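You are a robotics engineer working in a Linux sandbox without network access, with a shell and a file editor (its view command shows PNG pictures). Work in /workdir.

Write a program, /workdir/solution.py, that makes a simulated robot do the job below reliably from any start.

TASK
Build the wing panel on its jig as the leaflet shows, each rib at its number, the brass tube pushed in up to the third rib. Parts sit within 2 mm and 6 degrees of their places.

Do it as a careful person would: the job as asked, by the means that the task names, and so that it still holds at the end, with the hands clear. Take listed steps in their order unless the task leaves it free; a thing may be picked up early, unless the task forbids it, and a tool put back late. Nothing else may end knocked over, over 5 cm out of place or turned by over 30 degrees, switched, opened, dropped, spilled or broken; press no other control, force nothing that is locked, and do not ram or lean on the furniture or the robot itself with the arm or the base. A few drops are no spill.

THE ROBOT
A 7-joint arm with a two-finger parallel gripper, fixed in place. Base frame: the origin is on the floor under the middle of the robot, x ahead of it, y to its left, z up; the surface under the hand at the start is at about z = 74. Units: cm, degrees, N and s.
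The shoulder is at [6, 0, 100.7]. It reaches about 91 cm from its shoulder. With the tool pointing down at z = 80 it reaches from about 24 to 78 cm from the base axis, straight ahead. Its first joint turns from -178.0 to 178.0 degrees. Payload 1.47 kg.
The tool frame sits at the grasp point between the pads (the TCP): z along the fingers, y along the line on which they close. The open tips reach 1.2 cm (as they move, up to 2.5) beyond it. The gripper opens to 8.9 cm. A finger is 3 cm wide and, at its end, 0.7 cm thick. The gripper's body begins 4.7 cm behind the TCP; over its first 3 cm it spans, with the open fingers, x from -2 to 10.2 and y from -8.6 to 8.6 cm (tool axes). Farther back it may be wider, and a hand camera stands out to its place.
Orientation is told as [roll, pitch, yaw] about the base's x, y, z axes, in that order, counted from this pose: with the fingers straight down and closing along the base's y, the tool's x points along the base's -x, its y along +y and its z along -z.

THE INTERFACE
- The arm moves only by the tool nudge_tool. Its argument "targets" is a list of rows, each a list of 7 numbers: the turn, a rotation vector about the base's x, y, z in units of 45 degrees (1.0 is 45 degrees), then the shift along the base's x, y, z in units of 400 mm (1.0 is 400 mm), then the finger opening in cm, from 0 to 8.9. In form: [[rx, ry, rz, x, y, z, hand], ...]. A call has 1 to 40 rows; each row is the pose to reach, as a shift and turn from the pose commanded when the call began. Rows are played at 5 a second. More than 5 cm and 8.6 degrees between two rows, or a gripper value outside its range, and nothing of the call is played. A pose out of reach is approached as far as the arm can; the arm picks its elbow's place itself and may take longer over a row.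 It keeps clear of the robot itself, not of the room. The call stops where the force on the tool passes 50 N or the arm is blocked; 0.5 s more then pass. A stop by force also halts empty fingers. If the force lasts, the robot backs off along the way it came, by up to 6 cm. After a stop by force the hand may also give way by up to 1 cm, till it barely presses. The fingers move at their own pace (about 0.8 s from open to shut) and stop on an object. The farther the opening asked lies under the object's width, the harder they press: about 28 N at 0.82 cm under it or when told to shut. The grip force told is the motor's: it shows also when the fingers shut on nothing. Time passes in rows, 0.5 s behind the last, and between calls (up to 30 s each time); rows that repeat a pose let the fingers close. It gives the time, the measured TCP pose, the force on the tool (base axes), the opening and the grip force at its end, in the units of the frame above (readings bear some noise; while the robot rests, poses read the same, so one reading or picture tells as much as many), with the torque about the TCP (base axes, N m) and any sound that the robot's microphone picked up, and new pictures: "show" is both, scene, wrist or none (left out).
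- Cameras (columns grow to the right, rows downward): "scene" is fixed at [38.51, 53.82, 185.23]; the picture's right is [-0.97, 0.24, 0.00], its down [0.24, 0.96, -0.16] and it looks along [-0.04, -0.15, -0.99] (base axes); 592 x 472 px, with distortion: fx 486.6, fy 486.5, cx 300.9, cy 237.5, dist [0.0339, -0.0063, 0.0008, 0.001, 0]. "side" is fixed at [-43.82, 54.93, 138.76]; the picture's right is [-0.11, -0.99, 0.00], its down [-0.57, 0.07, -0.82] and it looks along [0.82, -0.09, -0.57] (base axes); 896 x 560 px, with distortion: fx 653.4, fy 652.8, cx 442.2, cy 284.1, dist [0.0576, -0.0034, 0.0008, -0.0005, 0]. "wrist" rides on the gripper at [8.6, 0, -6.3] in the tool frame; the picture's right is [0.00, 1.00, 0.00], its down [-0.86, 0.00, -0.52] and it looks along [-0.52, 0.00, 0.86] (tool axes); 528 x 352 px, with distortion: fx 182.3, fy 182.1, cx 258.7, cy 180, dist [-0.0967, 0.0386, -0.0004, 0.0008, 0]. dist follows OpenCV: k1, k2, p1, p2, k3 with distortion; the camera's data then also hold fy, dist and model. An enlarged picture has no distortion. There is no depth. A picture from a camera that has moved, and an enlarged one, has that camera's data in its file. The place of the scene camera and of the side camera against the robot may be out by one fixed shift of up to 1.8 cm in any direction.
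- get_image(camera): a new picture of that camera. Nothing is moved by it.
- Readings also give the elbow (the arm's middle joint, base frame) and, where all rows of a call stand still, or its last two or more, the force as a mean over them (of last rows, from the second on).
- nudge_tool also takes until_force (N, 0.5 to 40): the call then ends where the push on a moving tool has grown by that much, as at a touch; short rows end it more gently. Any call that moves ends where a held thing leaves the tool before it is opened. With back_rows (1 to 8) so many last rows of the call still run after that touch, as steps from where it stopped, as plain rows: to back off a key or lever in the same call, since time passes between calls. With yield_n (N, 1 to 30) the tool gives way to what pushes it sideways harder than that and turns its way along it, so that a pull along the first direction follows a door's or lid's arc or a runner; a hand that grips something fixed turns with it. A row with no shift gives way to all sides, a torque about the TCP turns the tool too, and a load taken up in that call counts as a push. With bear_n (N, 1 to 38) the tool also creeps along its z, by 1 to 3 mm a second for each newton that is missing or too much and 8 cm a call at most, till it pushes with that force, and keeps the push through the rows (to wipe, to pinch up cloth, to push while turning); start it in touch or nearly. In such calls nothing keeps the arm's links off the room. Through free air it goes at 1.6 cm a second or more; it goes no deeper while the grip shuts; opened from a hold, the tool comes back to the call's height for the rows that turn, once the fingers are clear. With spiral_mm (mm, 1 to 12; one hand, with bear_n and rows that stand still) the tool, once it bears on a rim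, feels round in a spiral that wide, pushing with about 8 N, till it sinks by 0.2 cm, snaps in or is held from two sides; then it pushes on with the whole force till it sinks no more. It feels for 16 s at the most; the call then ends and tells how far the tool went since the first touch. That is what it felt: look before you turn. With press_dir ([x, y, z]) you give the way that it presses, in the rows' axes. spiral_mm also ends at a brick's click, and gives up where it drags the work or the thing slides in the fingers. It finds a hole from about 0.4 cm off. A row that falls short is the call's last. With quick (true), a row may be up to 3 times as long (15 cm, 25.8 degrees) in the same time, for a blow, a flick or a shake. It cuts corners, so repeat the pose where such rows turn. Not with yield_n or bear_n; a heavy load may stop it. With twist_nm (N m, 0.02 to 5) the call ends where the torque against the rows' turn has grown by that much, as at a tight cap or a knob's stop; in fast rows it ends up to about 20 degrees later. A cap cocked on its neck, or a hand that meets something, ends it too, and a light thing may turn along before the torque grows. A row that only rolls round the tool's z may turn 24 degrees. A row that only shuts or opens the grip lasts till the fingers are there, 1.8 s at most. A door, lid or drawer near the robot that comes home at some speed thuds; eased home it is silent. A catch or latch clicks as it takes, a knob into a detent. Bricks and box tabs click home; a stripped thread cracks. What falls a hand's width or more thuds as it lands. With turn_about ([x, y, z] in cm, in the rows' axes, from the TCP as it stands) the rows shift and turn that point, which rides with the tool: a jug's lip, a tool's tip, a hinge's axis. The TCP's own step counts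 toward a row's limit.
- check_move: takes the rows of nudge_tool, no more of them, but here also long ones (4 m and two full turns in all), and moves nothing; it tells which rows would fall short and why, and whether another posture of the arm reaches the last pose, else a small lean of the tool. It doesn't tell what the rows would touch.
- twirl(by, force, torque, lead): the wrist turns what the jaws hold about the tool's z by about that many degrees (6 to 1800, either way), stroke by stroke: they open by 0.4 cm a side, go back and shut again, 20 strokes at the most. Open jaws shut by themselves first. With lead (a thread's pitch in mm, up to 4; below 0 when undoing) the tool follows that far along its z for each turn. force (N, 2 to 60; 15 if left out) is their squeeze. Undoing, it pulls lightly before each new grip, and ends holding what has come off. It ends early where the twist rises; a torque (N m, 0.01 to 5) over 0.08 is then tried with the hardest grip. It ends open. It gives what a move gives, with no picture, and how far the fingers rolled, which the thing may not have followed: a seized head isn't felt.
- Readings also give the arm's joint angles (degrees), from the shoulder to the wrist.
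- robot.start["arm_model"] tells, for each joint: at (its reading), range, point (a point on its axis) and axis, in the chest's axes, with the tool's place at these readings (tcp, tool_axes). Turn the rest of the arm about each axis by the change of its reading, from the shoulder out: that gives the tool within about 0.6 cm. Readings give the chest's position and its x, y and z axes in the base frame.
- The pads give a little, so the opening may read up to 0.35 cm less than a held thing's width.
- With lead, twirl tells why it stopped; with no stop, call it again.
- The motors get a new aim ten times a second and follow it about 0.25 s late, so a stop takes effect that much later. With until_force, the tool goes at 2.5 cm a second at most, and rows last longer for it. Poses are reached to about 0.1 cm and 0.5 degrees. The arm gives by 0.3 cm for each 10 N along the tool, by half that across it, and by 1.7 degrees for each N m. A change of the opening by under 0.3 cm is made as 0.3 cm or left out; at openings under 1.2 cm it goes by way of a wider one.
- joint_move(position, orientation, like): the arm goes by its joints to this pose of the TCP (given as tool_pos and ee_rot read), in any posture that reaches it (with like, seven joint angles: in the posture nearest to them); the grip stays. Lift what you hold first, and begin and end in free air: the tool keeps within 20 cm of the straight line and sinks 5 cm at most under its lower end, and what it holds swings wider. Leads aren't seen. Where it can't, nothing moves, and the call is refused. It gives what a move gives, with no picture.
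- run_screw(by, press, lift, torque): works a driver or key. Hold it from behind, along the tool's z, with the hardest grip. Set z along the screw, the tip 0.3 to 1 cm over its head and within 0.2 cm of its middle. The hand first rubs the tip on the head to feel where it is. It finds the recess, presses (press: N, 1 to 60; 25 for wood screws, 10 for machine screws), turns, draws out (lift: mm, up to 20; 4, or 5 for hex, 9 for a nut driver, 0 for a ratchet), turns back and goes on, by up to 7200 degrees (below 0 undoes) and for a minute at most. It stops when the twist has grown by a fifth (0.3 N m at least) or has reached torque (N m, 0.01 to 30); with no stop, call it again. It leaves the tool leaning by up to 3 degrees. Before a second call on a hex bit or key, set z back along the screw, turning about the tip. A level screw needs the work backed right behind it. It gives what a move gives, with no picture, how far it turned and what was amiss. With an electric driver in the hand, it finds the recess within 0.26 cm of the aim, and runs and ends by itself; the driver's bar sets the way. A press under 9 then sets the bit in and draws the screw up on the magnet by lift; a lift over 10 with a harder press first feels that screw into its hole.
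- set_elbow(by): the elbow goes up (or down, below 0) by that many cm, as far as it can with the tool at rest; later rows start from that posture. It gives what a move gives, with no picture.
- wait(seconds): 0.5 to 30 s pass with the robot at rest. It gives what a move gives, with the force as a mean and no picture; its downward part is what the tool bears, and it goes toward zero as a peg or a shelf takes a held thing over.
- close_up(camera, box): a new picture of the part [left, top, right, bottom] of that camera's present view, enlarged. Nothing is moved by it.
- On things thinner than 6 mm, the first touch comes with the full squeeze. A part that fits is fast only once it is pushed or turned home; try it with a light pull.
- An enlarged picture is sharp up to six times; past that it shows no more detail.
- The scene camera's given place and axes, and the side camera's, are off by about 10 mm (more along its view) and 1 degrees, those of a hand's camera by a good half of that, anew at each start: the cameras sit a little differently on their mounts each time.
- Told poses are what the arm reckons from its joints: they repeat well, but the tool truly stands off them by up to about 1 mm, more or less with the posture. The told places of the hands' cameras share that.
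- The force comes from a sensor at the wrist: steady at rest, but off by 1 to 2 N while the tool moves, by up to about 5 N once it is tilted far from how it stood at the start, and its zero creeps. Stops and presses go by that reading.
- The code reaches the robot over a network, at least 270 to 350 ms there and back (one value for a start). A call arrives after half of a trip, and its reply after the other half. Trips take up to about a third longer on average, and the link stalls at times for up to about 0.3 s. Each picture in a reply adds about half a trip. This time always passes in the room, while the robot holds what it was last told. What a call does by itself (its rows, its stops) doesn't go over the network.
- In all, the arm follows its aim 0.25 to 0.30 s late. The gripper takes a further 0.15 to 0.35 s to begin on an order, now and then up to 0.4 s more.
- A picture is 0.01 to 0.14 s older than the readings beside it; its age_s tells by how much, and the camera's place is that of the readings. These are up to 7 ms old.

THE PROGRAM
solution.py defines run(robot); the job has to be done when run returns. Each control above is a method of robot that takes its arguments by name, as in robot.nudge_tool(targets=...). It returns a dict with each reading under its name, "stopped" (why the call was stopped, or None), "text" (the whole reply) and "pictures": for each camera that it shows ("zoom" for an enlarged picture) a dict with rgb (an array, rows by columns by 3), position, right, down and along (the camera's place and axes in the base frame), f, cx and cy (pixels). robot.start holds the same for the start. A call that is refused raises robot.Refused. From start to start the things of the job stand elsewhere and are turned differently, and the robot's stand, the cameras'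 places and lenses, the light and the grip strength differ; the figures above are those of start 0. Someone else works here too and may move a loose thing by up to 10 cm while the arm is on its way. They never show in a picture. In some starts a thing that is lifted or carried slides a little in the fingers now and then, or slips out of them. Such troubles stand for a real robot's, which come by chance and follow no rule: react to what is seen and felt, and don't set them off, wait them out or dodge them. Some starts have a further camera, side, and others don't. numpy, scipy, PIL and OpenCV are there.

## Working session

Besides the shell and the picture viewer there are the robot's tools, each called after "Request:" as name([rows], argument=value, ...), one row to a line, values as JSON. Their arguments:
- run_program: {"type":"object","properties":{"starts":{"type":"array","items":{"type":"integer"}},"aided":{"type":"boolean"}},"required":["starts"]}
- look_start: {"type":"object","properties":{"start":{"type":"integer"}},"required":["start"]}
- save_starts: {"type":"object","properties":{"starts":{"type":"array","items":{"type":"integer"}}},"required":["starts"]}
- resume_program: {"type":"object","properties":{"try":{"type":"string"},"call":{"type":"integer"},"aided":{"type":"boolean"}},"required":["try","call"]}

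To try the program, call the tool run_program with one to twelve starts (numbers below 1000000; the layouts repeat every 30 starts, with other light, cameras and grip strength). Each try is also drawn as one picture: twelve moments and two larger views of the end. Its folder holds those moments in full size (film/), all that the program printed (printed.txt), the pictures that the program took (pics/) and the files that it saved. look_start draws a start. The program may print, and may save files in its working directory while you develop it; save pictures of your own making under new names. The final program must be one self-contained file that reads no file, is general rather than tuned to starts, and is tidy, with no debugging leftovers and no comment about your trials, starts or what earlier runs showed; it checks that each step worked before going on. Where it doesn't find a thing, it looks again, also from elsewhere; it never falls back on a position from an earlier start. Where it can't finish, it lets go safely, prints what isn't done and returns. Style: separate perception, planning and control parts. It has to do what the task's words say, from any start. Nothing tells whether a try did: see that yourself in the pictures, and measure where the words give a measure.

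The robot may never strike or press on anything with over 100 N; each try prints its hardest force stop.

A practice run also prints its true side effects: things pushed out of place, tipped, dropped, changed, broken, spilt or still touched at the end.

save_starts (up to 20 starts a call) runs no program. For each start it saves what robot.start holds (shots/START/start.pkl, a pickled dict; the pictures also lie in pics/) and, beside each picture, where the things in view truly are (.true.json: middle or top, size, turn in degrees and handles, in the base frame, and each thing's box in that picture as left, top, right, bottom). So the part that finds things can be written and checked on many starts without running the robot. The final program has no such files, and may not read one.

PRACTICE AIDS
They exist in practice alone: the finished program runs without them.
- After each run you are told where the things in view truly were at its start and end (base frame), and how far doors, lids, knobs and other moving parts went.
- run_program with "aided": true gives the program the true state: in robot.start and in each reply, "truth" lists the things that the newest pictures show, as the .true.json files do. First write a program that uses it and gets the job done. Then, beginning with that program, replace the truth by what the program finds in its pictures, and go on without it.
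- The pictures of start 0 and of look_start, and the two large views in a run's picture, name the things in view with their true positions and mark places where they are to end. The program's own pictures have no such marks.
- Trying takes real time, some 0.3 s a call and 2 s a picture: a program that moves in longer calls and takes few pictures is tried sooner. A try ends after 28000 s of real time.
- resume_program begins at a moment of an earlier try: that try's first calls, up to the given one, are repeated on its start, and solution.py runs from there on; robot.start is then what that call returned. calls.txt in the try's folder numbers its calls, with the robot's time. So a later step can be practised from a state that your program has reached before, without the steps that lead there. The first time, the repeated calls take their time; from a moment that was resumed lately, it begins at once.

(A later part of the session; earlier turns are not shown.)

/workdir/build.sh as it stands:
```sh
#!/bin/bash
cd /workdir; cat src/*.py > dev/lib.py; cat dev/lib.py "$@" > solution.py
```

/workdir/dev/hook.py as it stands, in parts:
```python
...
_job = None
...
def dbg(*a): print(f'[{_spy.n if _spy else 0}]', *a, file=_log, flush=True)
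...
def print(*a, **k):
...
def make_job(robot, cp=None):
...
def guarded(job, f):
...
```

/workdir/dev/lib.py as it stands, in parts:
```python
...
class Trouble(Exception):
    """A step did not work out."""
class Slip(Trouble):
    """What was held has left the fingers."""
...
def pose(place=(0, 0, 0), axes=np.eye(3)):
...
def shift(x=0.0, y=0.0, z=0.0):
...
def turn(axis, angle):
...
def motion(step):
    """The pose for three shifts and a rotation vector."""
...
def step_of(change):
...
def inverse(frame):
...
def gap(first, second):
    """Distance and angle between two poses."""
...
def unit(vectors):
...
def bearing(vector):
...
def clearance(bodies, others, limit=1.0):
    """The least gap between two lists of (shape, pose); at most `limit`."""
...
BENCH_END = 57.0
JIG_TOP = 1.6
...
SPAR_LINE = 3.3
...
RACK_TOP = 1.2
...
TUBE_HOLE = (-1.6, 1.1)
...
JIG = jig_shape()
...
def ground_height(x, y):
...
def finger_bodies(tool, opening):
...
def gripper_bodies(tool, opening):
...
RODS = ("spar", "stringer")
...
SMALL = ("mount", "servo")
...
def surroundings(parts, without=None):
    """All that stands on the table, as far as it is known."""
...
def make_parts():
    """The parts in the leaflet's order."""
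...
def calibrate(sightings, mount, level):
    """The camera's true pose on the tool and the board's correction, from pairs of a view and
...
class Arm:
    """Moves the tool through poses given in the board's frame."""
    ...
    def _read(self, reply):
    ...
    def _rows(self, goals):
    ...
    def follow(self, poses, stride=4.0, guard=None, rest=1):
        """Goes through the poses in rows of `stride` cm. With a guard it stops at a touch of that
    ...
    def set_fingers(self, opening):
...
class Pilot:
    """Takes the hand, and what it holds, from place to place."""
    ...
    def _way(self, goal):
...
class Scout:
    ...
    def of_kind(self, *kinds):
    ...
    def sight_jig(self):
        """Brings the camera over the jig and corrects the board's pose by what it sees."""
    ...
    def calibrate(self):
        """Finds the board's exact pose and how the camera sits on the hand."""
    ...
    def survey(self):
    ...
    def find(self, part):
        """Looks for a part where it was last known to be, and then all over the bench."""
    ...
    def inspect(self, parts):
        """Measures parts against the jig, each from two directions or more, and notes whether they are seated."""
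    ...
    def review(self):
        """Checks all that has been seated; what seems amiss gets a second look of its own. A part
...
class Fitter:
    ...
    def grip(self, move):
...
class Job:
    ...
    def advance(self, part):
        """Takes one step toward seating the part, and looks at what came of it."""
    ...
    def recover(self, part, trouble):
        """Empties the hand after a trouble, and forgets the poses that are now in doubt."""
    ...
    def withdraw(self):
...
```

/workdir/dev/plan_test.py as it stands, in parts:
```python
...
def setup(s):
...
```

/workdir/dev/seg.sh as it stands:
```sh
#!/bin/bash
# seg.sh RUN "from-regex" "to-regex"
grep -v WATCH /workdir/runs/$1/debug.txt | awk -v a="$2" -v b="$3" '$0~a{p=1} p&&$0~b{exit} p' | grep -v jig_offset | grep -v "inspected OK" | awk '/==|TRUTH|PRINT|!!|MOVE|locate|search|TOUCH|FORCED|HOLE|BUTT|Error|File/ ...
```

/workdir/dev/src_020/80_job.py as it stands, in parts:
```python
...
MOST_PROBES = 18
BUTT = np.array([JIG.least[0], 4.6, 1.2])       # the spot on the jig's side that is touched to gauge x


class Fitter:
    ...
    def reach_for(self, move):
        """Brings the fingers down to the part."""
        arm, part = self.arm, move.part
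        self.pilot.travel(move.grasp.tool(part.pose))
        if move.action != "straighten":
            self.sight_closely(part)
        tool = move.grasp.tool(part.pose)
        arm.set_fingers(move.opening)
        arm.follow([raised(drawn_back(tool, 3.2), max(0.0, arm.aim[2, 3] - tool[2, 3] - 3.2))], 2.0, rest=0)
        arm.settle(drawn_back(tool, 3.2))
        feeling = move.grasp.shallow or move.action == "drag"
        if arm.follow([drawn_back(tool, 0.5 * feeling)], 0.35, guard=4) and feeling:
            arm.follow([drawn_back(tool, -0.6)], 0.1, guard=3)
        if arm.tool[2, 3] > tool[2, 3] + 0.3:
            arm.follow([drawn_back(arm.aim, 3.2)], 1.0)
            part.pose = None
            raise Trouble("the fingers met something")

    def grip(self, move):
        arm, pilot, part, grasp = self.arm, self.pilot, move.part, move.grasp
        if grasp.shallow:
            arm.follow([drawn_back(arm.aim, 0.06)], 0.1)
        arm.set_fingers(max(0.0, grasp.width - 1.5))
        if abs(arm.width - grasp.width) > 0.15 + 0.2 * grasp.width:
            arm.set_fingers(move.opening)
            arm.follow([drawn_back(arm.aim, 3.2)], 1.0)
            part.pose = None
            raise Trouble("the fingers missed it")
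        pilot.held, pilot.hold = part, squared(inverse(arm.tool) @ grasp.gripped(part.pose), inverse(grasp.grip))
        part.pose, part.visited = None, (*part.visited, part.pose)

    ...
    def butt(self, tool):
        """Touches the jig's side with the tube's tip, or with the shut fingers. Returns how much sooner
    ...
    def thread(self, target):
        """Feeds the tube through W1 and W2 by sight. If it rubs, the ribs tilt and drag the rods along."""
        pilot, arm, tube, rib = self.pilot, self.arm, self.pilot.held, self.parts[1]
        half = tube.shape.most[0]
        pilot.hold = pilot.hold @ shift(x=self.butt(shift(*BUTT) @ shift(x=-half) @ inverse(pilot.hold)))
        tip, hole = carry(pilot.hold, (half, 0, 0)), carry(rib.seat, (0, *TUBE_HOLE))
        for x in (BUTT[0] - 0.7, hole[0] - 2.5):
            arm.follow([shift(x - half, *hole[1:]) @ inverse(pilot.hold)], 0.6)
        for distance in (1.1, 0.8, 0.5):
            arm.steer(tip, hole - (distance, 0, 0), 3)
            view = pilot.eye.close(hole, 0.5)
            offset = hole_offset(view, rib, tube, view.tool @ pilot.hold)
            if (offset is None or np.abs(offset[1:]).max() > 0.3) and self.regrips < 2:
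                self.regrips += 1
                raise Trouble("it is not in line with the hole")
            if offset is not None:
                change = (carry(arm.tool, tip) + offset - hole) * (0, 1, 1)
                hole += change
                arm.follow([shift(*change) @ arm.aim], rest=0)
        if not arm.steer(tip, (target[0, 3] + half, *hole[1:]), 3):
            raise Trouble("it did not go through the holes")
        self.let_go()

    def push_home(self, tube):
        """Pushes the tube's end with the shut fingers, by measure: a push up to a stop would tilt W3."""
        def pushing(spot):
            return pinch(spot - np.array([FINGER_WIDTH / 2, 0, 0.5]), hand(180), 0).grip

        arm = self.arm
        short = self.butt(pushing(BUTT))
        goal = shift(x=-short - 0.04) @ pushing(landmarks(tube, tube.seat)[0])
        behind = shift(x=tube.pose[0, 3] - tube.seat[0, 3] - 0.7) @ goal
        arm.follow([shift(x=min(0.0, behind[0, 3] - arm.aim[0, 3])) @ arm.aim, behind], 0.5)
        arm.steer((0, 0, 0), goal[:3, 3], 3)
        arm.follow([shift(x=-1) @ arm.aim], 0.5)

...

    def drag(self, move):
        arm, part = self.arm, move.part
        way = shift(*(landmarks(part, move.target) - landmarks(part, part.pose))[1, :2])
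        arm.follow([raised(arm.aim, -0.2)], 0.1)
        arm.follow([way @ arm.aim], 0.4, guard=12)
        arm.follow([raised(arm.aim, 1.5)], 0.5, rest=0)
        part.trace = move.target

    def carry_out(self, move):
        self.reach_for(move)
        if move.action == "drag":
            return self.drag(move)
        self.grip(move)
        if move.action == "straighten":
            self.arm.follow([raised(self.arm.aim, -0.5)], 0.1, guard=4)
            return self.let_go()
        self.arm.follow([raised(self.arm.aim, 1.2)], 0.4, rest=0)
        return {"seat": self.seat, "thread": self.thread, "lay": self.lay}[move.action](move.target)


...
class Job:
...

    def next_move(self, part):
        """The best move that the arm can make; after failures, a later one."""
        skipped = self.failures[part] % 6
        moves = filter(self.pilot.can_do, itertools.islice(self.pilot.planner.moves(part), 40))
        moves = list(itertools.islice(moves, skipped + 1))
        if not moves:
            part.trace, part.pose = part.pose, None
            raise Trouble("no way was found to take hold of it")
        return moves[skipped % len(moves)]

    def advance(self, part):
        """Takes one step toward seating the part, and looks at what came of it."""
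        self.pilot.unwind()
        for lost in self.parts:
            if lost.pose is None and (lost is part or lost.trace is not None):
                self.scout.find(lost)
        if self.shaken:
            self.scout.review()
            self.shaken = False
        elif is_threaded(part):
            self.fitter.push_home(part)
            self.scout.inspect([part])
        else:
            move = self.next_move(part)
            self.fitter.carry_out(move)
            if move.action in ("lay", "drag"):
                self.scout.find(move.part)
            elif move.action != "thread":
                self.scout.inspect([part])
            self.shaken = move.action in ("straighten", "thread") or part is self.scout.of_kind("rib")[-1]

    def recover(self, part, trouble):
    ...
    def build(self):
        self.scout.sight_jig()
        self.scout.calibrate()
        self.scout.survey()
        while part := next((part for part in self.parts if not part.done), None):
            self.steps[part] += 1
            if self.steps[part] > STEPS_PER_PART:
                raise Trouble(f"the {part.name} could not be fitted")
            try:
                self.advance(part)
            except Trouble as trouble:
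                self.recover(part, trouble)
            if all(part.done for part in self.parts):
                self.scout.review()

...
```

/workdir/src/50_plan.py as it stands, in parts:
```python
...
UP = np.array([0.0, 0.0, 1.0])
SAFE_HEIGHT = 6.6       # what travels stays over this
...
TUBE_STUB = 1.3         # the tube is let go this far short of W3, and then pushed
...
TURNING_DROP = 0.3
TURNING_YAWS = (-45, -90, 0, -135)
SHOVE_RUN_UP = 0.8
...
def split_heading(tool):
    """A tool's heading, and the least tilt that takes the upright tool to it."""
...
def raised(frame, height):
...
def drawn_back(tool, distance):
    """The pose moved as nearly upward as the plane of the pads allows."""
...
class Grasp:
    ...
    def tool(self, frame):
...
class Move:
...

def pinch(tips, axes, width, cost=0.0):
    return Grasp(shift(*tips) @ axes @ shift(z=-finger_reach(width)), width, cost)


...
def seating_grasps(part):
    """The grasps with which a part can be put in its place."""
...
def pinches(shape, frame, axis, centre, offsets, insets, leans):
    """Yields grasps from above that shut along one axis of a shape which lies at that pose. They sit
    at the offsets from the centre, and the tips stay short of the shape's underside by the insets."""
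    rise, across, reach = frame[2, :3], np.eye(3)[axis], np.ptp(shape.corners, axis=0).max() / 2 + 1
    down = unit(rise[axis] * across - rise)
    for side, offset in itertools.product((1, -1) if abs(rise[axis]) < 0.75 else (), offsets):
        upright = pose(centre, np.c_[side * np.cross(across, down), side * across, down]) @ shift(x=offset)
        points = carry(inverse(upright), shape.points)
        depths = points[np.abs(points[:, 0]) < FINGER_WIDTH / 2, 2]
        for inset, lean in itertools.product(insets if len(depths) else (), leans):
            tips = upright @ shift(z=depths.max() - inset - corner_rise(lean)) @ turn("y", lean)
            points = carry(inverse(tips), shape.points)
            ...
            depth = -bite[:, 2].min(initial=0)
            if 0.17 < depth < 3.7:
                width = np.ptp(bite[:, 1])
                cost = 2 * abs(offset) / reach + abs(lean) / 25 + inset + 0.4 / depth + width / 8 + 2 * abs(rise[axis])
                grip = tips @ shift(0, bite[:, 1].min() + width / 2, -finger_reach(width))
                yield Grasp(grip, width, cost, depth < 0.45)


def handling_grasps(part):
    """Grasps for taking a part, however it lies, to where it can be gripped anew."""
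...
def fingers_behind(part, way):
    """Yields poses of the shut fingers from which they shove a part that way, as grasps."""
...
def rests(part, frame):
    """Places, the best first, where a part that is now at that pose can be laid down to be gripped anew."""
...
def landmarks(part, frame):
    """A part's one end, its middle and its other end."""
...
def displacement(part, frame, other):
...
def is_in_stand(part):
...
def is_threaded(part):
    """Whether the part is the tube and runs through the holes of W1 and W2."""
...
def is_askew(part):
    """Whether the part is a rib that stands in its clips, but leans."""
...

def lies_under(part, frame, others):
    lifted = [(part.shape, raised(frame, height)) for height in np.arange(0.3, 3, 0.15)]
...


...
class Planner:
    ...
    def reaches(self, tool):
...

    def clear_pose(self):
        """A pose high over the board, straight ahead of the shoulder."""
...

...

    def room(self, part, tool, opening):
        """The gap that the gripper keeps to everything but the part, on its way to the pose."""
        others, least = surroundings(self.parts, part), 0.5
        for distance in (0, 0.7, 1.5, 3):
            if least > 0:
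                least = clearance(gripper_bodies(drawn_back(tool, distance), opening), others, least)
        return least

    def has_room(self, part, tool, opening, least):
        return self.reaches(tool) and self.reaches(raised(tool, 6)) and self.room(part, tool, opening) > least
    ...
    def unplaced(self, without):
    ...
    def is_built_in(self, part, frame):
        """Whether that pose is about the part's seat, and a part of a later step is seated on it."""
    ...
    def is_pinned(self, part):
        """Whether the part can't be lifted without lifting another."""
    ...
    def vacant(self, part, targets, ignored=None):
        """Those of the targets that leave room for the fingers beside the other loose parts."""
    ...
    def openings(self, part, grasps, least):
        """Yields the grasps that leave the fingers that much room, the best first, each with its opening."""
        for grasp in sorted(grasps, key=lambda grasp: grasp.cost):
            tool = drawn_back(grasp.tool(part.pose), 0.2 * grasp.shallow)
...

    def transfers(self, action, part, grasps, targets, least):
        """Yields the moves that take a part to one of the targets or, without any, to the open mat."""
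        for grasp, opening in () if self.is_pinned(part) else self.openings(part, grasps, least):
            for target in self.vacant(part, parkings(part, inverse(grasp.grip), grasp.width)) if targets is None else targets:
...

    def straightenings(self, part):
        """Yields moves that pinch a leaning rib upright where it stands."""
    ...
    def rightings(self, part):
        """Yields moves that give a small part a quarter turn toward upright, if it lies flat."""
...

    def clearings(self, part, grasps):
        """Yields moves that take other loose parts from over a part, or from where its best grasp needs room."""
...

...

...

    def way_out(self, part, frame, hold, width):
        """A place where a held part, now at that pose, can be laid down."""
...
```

```bash
cd /workdir; python3 - <<'EOF'
p='/workdir/src/50_plan.py'; s=open(p).read()
def rep(a,b,cnt=1):
    global s
    assert s.count(a)>=1,a
    s=s.replace(a,b,cnt)
rep('TURNING_YAWS = (-45, -90, 0, -135)','TURNING_YAWS = (-35, -65)       # a lying part is laid so for its quarter turn, which suits the wrist')
rep('''    def room(self, part, tool, opening):
        """The gap that the gripper keeps to everything but the part, on its way to the pose."""
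        others, least = surroundings(self.parts, part), 0.5
        for distance in (0, 0.7, 1.5, 3):
            if least > 0:
                least = clearance(gripper_bodies(drawn_back(tool, distance), opening), others, least)
        return least

''','''    def room(self, part, tool, opening):
        return room_among(surroundings(self.parts, part), tool, opening)

''')
rep('''def lies_under(''','''def is_astray(part):
    """Whether the part lies on the jig, away from its seat."""
    return (part.pose is not None and not (part.done or is_askew(part) or is_threaded(part))
            and (ground_height(*landmarks(part, part.pose)[:, :2].T) == JIG_TOP).any())


def room_among(bodies, tool, opening):
    """The gap that the gripper keeps to the bodies on its way down to the pose."""
    least = 0.5
    for distance in (0, 0.7, 1.5, 3):
        if least > 0:
            least = clearance(gripper_bodies(drawn_back(tool, distance), opening), bodies, least)
    return least


def lies_under(''')
rep('''        for grasp, opening in () if self.is_pinned(part) else self.openings(part, grasps, least):''','''        for grasp, opening in self.openings(part, grasps, least):''')
rep('''        """Yields the grasps that leave the fingers that much room, the best first, each with its opening."""
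        for grasp in sorted(grasps, key=lambda grasp: grasp.cost):''','''        """Yields the grasps that leave the fingers that much room, the best first, each with its opening."""
        for grasp in cheapest(grasps):''')
rep('''def pinch(tips,''','''def cheapest(grasps):
    return sorted(grasps, key=lambda grasp: grasp.cost)


def pinch(tips,''')
a=s.index('    def clearings(self'); b=s.index('    def way_out(')
s=s[:a]+'''    def clearings(self, part, grasps, movable):
        """Yields moves that take some of the movable parts from over a part, or from where a grasp of it needs room."""
        fixed = surroundings([other for other in self.parts if other not in movable], part)
        tools = ((grasp.tool(part.pose), grasp) for grasp in cheapest(grasps))
        fingers = (finger_bodies(tool, grasp.span + 1.3) for tool, grasp in tools
                   if self.reaches(tool) and room_among(fixed, drawn_back(tool, 0.2 * grasp.shallow), grasp.span + 0.6) > 0.22)
        needed = [(part.shape, raised(part.pose, height)) for height in (0, 0.5, 1)] + next(fingers, [])

        def leeway(other, frame):
            return clearance([(other.shape, frame)], needed, 0.35)

        for other in movable:
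            if leeway(other, other.pose) < 0.2 and not self.is_pinned(other):
                spots = rests(other, other.pose)
                if other.kind in RODS:
                    lines = sorted([other.pose[1, 3], *np.arange(-15.8, -5.2, 0.7)], key=lambda y: abs(y - other.pose[1, 3]))
                    spots = [shift(x, y, RACK_TOP + other.shape.most[2]) for y in lines if y < -5.2 for x in (0, -4.7, 4.7)]
                spots = [spot for spot in self.vacant(other, spots, part) if leeway(other, spot) > 0.25]
                yield from self.transfers("lay", other, handling_grasps(other), spots, 0.1)

    def shoves(self, part, grasps):
        """Yields moves that slide a part, before the shut fingers, to where one of its best grasps has room."""
        others, grasps = surroundings(self.parts, part), cheapest(grasps)[:12]
        touching = min(0.0, clearance([(part.shape, raised(part.pose, 0.15))], others, 0.1))
        first, _, last = landmarks(part, part.pose)
        for distance, angle in itertools.product((1, 2, 4, 7, 11), (90, 270, 180, 0)):
            way = turn("z", bearing(last - first) + angle)[:3, 0]
            frames = [shift(*length * way) @ part.pose for length in np.arange(distance, -0.1, -0.5)]
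            if (np.abs(landmarks(part, frames[0])[1, :2]) < (BENCH_END - 5, 16)).all() \\
                    and clearance([(part.shape, raised(frame, 0.15)) for frame in frames], others, 0.1) > touching - 0.03 \\
                    and any(self.has_room(part, drawn_back(grasp.tool(frames[0]), 0.2), grasp.span + 0.9, 0.22) for grasp in grasps):
                clear = (grasp for grasp in fingers_behind(part, way)
                         if all(self.has_room(part, raised(grasp.tool(frame), 0.2), 0, 0.1) for frame in frames[::-1]))
                for grasp in itertools.islice(clear, 1):
                    yield Move("shove", part, grasp, 0.0, shift(*SHOVE_RUN_UP * way) @ frames[0])

    def moves(self, part):
        """Yields the moves that bring a part nearer to its seat, the best first."""
        if is_askew(part):
            yield from self.straightenings(part)
        if self.is_built_in(part, part.pose):
            return
        action, seat = ("thread", shift(x=-TUBE_STUB) @ part.seat) if part.kind == "tube" else ("seat", part.seat)
        is_due = all(other.done for other in self.parts[:self.parts.index(part)])
        grasps, pinned = handling_grasps(part), self.is_pinned(part)
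        elsewhere = [rest for rest in self.vacant(part, rests(part, part.pose)) if displacement(part, rest, part.pose) > 1]
        elsewhere.sort(key=lambda rest: sum(displacement(part, rest, old) < 1 for old in part.visited[1:]))
        for least in () if pinned else (0.22, 0.07):
            if is_due and (part.kind != "rib" or is_in_stand(part)):
                yield from self.transfers(action, part, seating_grasps(part), [seat], least)
            if part.kind in SMALL:
                yield from self.rightings(part)
            yield from self.transfers("lay", part, grasps, elsewhere, least)
            yield from self.clearings(part, grasps, self.unplaced(part))
        if pinned:
            yield from self.clearings(part, grasps, self.unplaced(part))
        else:
            yield from self.transfers("lay", part, grasps, None, 0.07)
        yield from self.shoves(part, grasps)
        seated = [other for other in self.parts if other.done and not self.is_built_in(other, other.seat)]
        yield from self.transfers("lay", part, grasps if pinned else [], None, 0.07)
        yield from self.clearings(part, grasps, self.unplaced(part) + seated)

'''+s[b:]
open(p,'w').write(s)

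p='/workdir/src/80_job.py'; s=open(p).read()
rep('''BUTT = np.array([JIG.least[0], 4.6, 1.2])       # the spot on the jig's side that is touched to gauge x
''','''BUTT = np.array([JIG.least[0], SPAR_LINE + TUBE_HOLE[0], 1.2])      # the spot that is touched to gauge x
''')
rep('''        feeling = move.grasp.shallow or move.action == "drag"
        if arm.follow([drawn_back(tool, 0.5 * feeling)], 0.35, guard=4) and feeling:
            arm.follow([drawn_back(tool, -0.6)], 0.1, guard=3)
        if arm.tool[2, 3] > tool[2, 3] + 0.3:
            arm.follow([drawn_back(arm.aim, 3.2)], 1.0)
            part.pose = None
            raise Trouble("the fingers met something")
''','''        if arm.follow([drawn_back(tool, 0.5 * move.grasp.shallow)], 0.35, guard=4) and move.grasp.shallow:
            met = not arm.follow([drawn_back(tool, -0.6)], 0.1, guard=3)
            arm.follow([drawn_back(arm.aim, 0.06 if met else 0.5)], 0.1)
        if arm.tool[2, 3] > tool[2, 3] + 0.3:
            arm.follow([drawn_back(arm.aim, 3.2)], 1.0)
            part.pose = None
            raise Trouble("the fingers met something")
''')
rep('''        if grasp.shallow:
            arm.follow([drawn_back(arm.aim, 0.06)], 0.1)
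        arm.set_fingers(max''','''        arm.set_fingers(max''')
rep('''        part.pose, part.visited = None, (*part.visited, part.pose)''','''        part.pose, part.visited, part.done = None, (*part.visited, part.pose), False''')
rep('''        half = tube.shape.most[0]
        pilot.hold = pilot.hold @ shift(x=self.butt(''','''        half = tube.shape.most[0]
        pilot.hold = self.planner.rolled(pilot.hold, shift(BUTT[0] - 0.7 - half, BUTT[1], SAFE_HEIGHT))
        pilot.hold = pilot.hold @ shift(x=self.butt(''')
rep('''        short = self.butt(pushing(BUTT))''','''        short = self.butt(pushing(BUTT + (0, 2.9, 0)))''')
a=s.index('    def drag(self'); b=s.index('    def carry_out(')
s=s[:a]+'''    def shove(self, move):
        arm, part = self.arm, move.part
        way = (landmarks(part, move.target) - landmarks(part, part.pose))[1] * (1, 1, 0)
        arm.follow([shift(*way) @ arm.aim], 0.4, guard=6)
        arm.follow([shift(*-0.3 * unit(way)) @ arm.aim], 0.3, rest=0)
        part.trace = move.target

'''+s[b:]
rep('''        if move.action == "drag":
            return self.drag(move)''','''        if move.action == "shove":
            return self.shove(move)''')
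rep('''            move = self.next_move(part)
            self.fitter.carry_out(move)
            if move.action in ("lay", "drag"):
                self.scout.find(move.part)
            elif move.action != "thread":
                self.scout.inspect([part])
            self.shaken = move.action in ("straighten", "thread") or part is self.scout.of_kind("rib")[-1]
''','''            self.make(self.next_move(part))

    def make(self, move):
        part, before = move.part, move.part.pose
        self.shaken = move.action in ("straighten", "thread") or part.done or is_astray(part)
        self.fitter.carry_out(move)
        if move.action in ("lay", "shove"):
            self.scout.find(part)
            if displacement(part, part.pose, before) < 0.3 and gap(part.pose, before)[1] < 10:
                raise Trouble("it has not moved")
        elif move.action != "thread":
            self.scout.inspect([part])
            self.shaken |= part is self.scout.of_kind("rib")[-1]
''')
rep('''    def next_move(self, part):''','''    def next_part(self):
        """The first part that isn't in place; but what lies astray on the jig is taken off before it."""
        undone = [part for part in self.parts if not part.done]
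        return next(itertools.chain(filter(is_astray, reversed(undone)), undone), None)

    def next_move(self, part):''')
rep('''        while part := next((part for part in self.parts if not part.done), None):''','''        while part := self.next_part():''')
open(p,'w').write(s)
p='/workdir/src/50_plan.py'; s=open(p).read()
rep('''    def clear_pose(self):''','''    def rolled(self, hold, frame):
        """A hold of the tube, rolled about its axis as far as the arm needs to take it to that pose."""
        holds = [hold @ turn("x", -roll) for roll in (0, 6, 12, 18)]
        return next((rolled for rolled in holds if self.reaches(frame @ inverse(rolled))), holds[-1])

    def clear_pose(self):''')
open(p,'w').write(s)
EOF
./build.sh; python3 dev/plan_test.py 0 1 2 9 2>&1 | cut -c1-150
```

```text
start 0 [ 10. -54.  25.] [array([  17.3,  -11.7,    0.5,   -0. ,   -0. , -162. ]), array([ 49.4,  -2.9,  -0.9,  74.5, -60.4, -60.4])]
   servo mount lay [ 33.  -10.    0.6   0.    0.    0. ] [0.  1.  2.6] -72 [24.  8.  0.] 5.8 1.0
   servo mount seat  [-0.  -0.   2.5] 180 [ 0. -0.  0.] 3.3 0.2
   servo lay [ 33.  -10.1   0.6  82.4  42.9  42.9] [ 0.   2.4 -0. ] -78 [-0.  0.  0.] 4.1 0.1
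   servo lay [ 33.  -10.    1.7   0.    0.   55. ] [-0.   2.1  1.4] 145 [36. 51.  0.] 4.5 0.1
   servo seat  [0.  0.  2.8] 55 [0. 0. 0.] 2.5 0.1
   joiner tube thread [-14.2   1.7   3.7   0.    0.    0. ] [-6.2 -0.   2. ] 180 [ 0. -0.  0.] 1.9 0.1
   front stringer lay [ 0.  -5.3  1.4  0.   0.   0. ] [0. 0. 2.] 180 [0. 0. 0.] 1.8 2.1
   upper spar lay [ 0.  -5.3  1.5  0.   0.   0. ] [-0.9  0.   2.7] 180 [  0. -20.   0.] 1.0 2.2
   joiner tube shove [-12.4   1.7   3.7   0.    0.    0. ] [-7.5  0.   2.3] 90 [-0. -0.  0.] 0.0 0.3
   joiner tube shove [-12.4  -6.1   3.7   0.    0.    0. ] [-0.9  1.8  2.3] 0 [-0.  0.  0.] 0.0 0.9
   joiner tube thread [-14.2   1.7   3.7   0.    0.    0. ] [-6.2 -0.   2. ] 180 [ 0. -0.  0.] 1.9 0.0
    -0.6/1.9 0.3/1.6 0.6/1.6 1.6/1.6 0.3/1.6 0.3/1.6 0.3/1.6 0.9/1.6 0.3/1.6 -0.2/1.4 -0.6/1.8 -0.2/1.9
start 1 [  5. -54.  25.] [array([16.2, -7. ,  0.5,  0. ,  0. ,  0. ]), array([ 47.3,  -3.7,  -0.1,  -0. ,  -0. , -95. ])]
   rear stringer lay [-4.7 -5.9  1.4  0.   0.   0. ] [0. 0. 2.] 180 [0. 0. 0.] 1.4 0.2
   front stringer lay [-4.7 -9.1  1.4  0.   0.   0. ] [0. 0. 2.] 180 [0. 0. 0.] 1.8 1.4
   servo mount seat  [-0.  -0.   2.5] 180 [ 0. -0.  0.] 3.3 0.1
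   servo seat  [-0.  -0.   2.8] 85 [-0. -0.  0.] 2.1 0.1
   joiner tube thread [-14.2   1.7   3.7   0.    0.    0. ] [-6.2 -0.   2. ] 180 [ 0. -0.  0.] 1.9 0.1
   front stringer lay [ 0.  -5.3  1.4  0.   0.   0. ] [0. 0. 2.] 180 [0. 0. 0.] 1.8 2.0
   upper spar lay [ 0.  -5.3  1.5  0.   0.   0. ] [-0.9  0.   2.7] 180 [  0. -20.   0.] 1.0 2.0
   joiner tube shove [-12.4   1.7   3.7   0.    0.    0. ] [-7.5  0.   2.3] 90 [-0. -0.  0.] 0.0 0.3
   joiner tube shove [-12.4  -6.1   3.7   0.    0.    0. ] [-0.9  1.8  2.3] 0 [-0.  0.  0.] 0.0 0.9
   joiner tube thread [-14.2   1.7   3.7   0.    0.    0. ] [-6.2 -0.   2. ] 180 [ 0. -0.  0.] 1.9 0.0
    -0.6/1.9 0.3/1.6 0.3/1.6 0.9/1.6 0.3/1.6 0.3/1.6 0.3/1.6 0.6/1.6 0.3/1.6 -0.2/1.4 -0.6/1.8 -0.2/1.9
start 2 [  5. -54.  25.] [array([  48.4,   10.6,   -1. ,   -0. ,   -0. , -127. ]), array([46.7, -2.5, -0.9, 76.5, 56.6, 56.6])]
   servo mount lay [ 33.  -10.    0.6   0.    0.    0. ] [1.1 0.  2.9] 53 [ 20. -15.   0.] 2.6 0.1
   servo mount seat  [-0.  -0.   2.5] 180 [ 0. -0.  0.] 3.3 0.2
   servo lay [ 33.  -10.1   0.6  82.4  42.9  42.9] [0.  2.4 1.6] 163 [ 0. -0.  0.] 4.5 0.2
   servo lay [ 33.  -10.    1.7   0.    0.   55. ] [-0.   2.1  1.4] 145 [36. 51.  0.] 4.5 0.1
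   servo seat  [0.  0.  2.8] 55 [0. 0. 0.] 2.5 0.1
   joiner tube thread [-14.2   1.7   3.7   0.    0.    0. ] [-6.2 -0.   2. ] 180 [ 0. -0.  0.] 1.9 0.1
   front stringer lay [ 0.  -5.3  1.4  0.   0.   0. ] [0. 0. 2.] 180 [0. 0. 0.] 1.8 1.9
   upper spar lay [ 0.  -5.3  1.5  0.   0.   0. ] [-0.9  0.   2.7] 180 [  0. -20.   0.] 1.0 2.1
   joiner tube shove [-12.4   1.7   3.7   0.    0.    0. ] [-7.5  0.   2.3] 90 [-0. -0.  0.] 0.0 0.3
   joiner tube shove [-12.4  -6.1   3.7   0.    0.    0. ] [-0.9  1.8  2.3] 0 [-0.  0.  0.] 0.0 0.9
   joiner tube thread [-14.2   1.7   3.7   0.    0.    0. ] [-6.2 -0.   2. ] 180 [ 0. -0.  0.] 1.9 0.0
    -0.6/1.9 0.3/1.6 0.3/1.6 0.9/1.6 0.3/1.6 0.3/1.6 0.3/1.6 0.6/1.6 0.3/1.6 -0.2/1.4 -0.6/1.8 -0.2/1.9
start 9 [ 21. -42.  25.] [array([ 45.9,   1.3,   0.1, -47.5,   3.3, 165.6]), array([ 44. ,  -8.9,   1.4,   0. ,   0. , 123. ])]
   servo mount lay [ 33.  -10.    0.6   0.    0.    0. ] [-1.8  0.   2.3] 172 [ 3. 25.  0.] 3.3 2.6
   servo mount seat  [-0.  -0.   2.5] 180 [ 0. -0.  0.] 3.3 0.2
   servo seat  [-0.  -0.   2.8] -57 [-0.  0.  0.] 2.5 0.1
   joiner tube thread [-14.2   1.7   3.7   0.    0.    0. ] [-6.2 -0.   2. ] 180 [ 0. -0.  0.] 1.9 0.1
   front stringer lay [ 0.  -5.3  1.4  0.   0.   0. ] [0. 0. 2.] 180 [0. 0. 0.] 1.8 2.1
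   upper spar lay [ 0.  -5.3  1.5  0.   0.   0. ] [-0.9  0.   2.7] 180 [  0. -20.   0.] 1.0 2.1
   joiner tube shove [-12.4   1.7   3.7   0.    0.    0. ] [-7.5  0.   2.3] 90 [-0. -0.  0.] 0.0 0.3
   joiner tube shove [-12.4  -6.1   3.7   0.    0.    0. ] [-0.9  1.8  2.3] 0 [-0.  0.  0.] 0.0 0.9
   joiner tube thread [-14.2   1.7   3.7   0.    0.    0. ] [-6.2 -0.   2. ] 180 [ 0. -0.  0.] 1.9 0.0
    -0.6/1.9 0.3/1.6 0.3/1.6 1.8/1.6 0.3/1.6 0.3/1.6 0.3/1.6 0.9/1.6 0.3/1.6 -0.2/1.4 -0.6/1.8 -0.2/1.9
```

```bash
cd /workdir; python3 - <<'EOF'
p='/workdir/src/50_plan.py'; s=open(p).read()
def rep(a,b,cnt=1):
    global s
    assert s.count(a)>=1,a
    s=s.replace(a,b,cnt)
rep('''        touching = min(0.0, clearance([(part.shape, raised(part.pose, 0.15))], others, 0.1))
''','')
rep('others, 0.1) > touching - 0.03 \\','others, 0.1) > -0.06 \\')
open(p,'w').write(s)
EOF
./build.sh; cat > dev/u6.py <<'EOF'
from plan_test import *
def case(s,k,step,ndone,n=6):
    parts,pl=setup(s)
    for p in parts[:ndone]: p.pose=p.seat; p.done=True
    part=parts[k]; part.pose=motion(np.array(step,float)); print('case',part.name,step)
    for i in range(n):
        und=[p for p in parts if not p.done]
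        p=next(itertools.chain(filter(is_astray,reversed(und)),und)); t=time.time(); m=next(pl.moves(p),None)
        if m is None: print('  NONE',p.name,round(time.time()-t,1)); break
        tool=m.grasp.tool(m.part.pose)
        print("  ",m.part.name,m.action,step_of(m.target).round(1) if m.action!="seat" else "",m.grasp.grip[:3,3].round(1),'w',round(m.grasp.width,1),round(split_heading(tool)[0]),split_heading(tool)[1].round(),round(m.opening,1),m.grasp.shallow,'t',round(time.time()-t,1))
        m.part.pose=m.target; m.part.done=m.action=='seat'
        if part.done or (m.part is part and m.action=='lay'): break
if __name__=='__main__':
    case(1,10,[9,5.4,2.2,-89.4,-4,4],10)
    case(3,5,[-2.6,4.3,3.2,-5.1,-89.7,9.2],5)
    case(5,10,[-.1,5.3,4.7,0,-53,0],10)
    case(2,8,[19.8,2.8,0,0,0,1],8)
    case(2,8,[20,2.8,.15,-1.4,90.1,1],8)
EOF
python3 dev/u6.py
```

```text
case servo [9, 5.4, 2.2, -89.4, -4, 4]
   rib W6 lay [25.5  2.   0.6  0.   0.   0. ] [0. 3. 3.] w 0.3 90 [0. 0. 0.] 0.9 False t 4.6
   servo lay [  28.   -10.     0.6  -25.1  113.4 -113.4] [-2.6 -2.7  0.1] w 0.2 5 [  4. -45.   0.] 0.6 True t 2.8
case rib W5 [-2.6, 4.3, 3.2, -5.1, -89.7, 9.2]
   rib W3 lay [41.1  2.   0.6  0.   0.   0. ] [0. 3. 3.] w 0.3 90 [0. 0. 0.] 1.2 False t 1.7
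   rib W4 lay [-25.5   2.    0.6   0.    0.    0. ] [0.  3.  3.4] w 0.3 90 [0. 0. 0.] 0.7 False t 1.7
   rib W5 lay [-28.7   3.3   1.3   0.  -90.    0. ] [2.4 1.5 1.2] w 2.4 93 [12.  1.  0.] 3.7 False t 0.3
case servo [-0.1, 5.3, 4.7, 0, -53, 0]
   servo lay [ 32.8 -10.    1.7   0.  -53.   -0. ] [1.9 0.  1.4] w 1.2 180 [ 0. -0.  0.] 2.5 False t 0.6
case rib W8 [19.8, 2.8, 0, 0, 0, 1]
   rib W8 lay [25.5  2.   0.6  0.   0.   0. ] [0.  4.5 4.3] w 0.3 91 [0. 0. 0.] 1.2 True t 0.5
case rib W8 [20, 2.8, 0.15, -1.4, 90.1, 1]
   rib W8 shove [20.2 -5.   0.2 -1.4 90.1  1. ] [-2.5  7.9  2.1] w 0 2 [-0.  0.  0.] 0.0 True t 1.2
   rib W8 lay [23.5  3.3  1.3  0.  90.   0. ] [-2.5 -1.2  1.2] w 2.4 92 [-0.  0.  0.] 3.3 True t 0.1
```

```bash
cd /workdir; python3 - <<'EOF'
p='/workdir/src/50_plan.py'; s=open(p).read()
a='''            if 0.17 < depth < 3.7:
                width = np.ptp(bite[:, 1])
'''
b='''            if 0.17 < depth < 3.7 and (width := np.ptp(bite[:, 1])) > 0.25:
'''
assert a in s; s=s.replace(a,b); open(p,'w').write(s)
EOF
./build.sh; python3 dev/u6.py | head -5
cat > dev/drop.py <<'EOF'
# forced drops in motion, for testing the recovery
_start = int(_os.getcwd().split('start')[-1]); _rng = np.random.default_rng(_start)
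_drops = {p.name: int(_rng.integers(1, 9)) for p in make_parts() if _rng.random() < 0.6}
_tr0 = Pilot.travel; _pl0 = Arm._play; _k = [None]
def _play(s, goals, **o):
    if _k[0] is None or len(goals) < 5: return _pl0(s, goals, **o)
    k = min(_k[0], len(goals) - 2); _k[0] = None
    rows = s._rows(goals[:k + 3])
    for r in rows[k:]: r[6] = float(s.width + 0.8)
    dbg('FORCED drop', _job.pilot.held.name, 'row', k, 'at', step_of(inverse(s.board) @ goals[k] @ _job.pilot.hold).round(1))
    s._read(s.robot.nudge_tool(targets=rows)); s._aim = s._measured; s.set_fingers(0)
    raise Slip('it slipped out of the fingers')
Arm._play = _play
def _travel(s, goal):
    if s.held and s.held.name in _drops:
        poses = s._way(goal); s.arm.follow(poses[:1], 1.5, rest=0); _k[0] = _drops.pop(s.held.name)
    try: return _tr0(s, goal)
    finally: _k[0] = None
Pilot.travel = _travel
def run(robot):
    job = make_job(robot)
    def go():
        job.scout.sight_jig(); job.scout.calibrate(); job.scout.survey()
        while part := job.next_part():
            job.steps[part] += 1
            if job.steps[part] > 13:
                print('GAVE UP', part.name); break
            try: job.advance(part)
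            except Trouble as t: job.recover(part, t)
            if all(p.done for p in job.parts): job.scout.review()
        job.withdraw()
    guarded(job, go)
EOF
./build.sh dev/hook.py dev/aid.py dev/drop.py
```

```text
case servo [9, 5.4, 2.2, -89.4, -4, 4]
   rib W6 lay [25.5  2.   0.6  0.   0.   0. ] [0. 3. 3.] w 0.3 90 [0. 0. 0.] 0.9 False t 4.8
   rib W7 lay [30.7  2.   0.6  0.   0.   0. ] [0. 3. 3.] w 0.3 90 [0. 0. 0.] 0.9 False t 4.3
   servo lay [ 33.2 -10.    0.6 -49.   94.2 -94.2] [ 0.  -2.4  0.8] w 3.2 95 [ 0. -0.  0.] 4.5 False t 0.2
case rib W5 [-2.6, 4.3, 3.2, -5.1, -89.7, 9.2]
```

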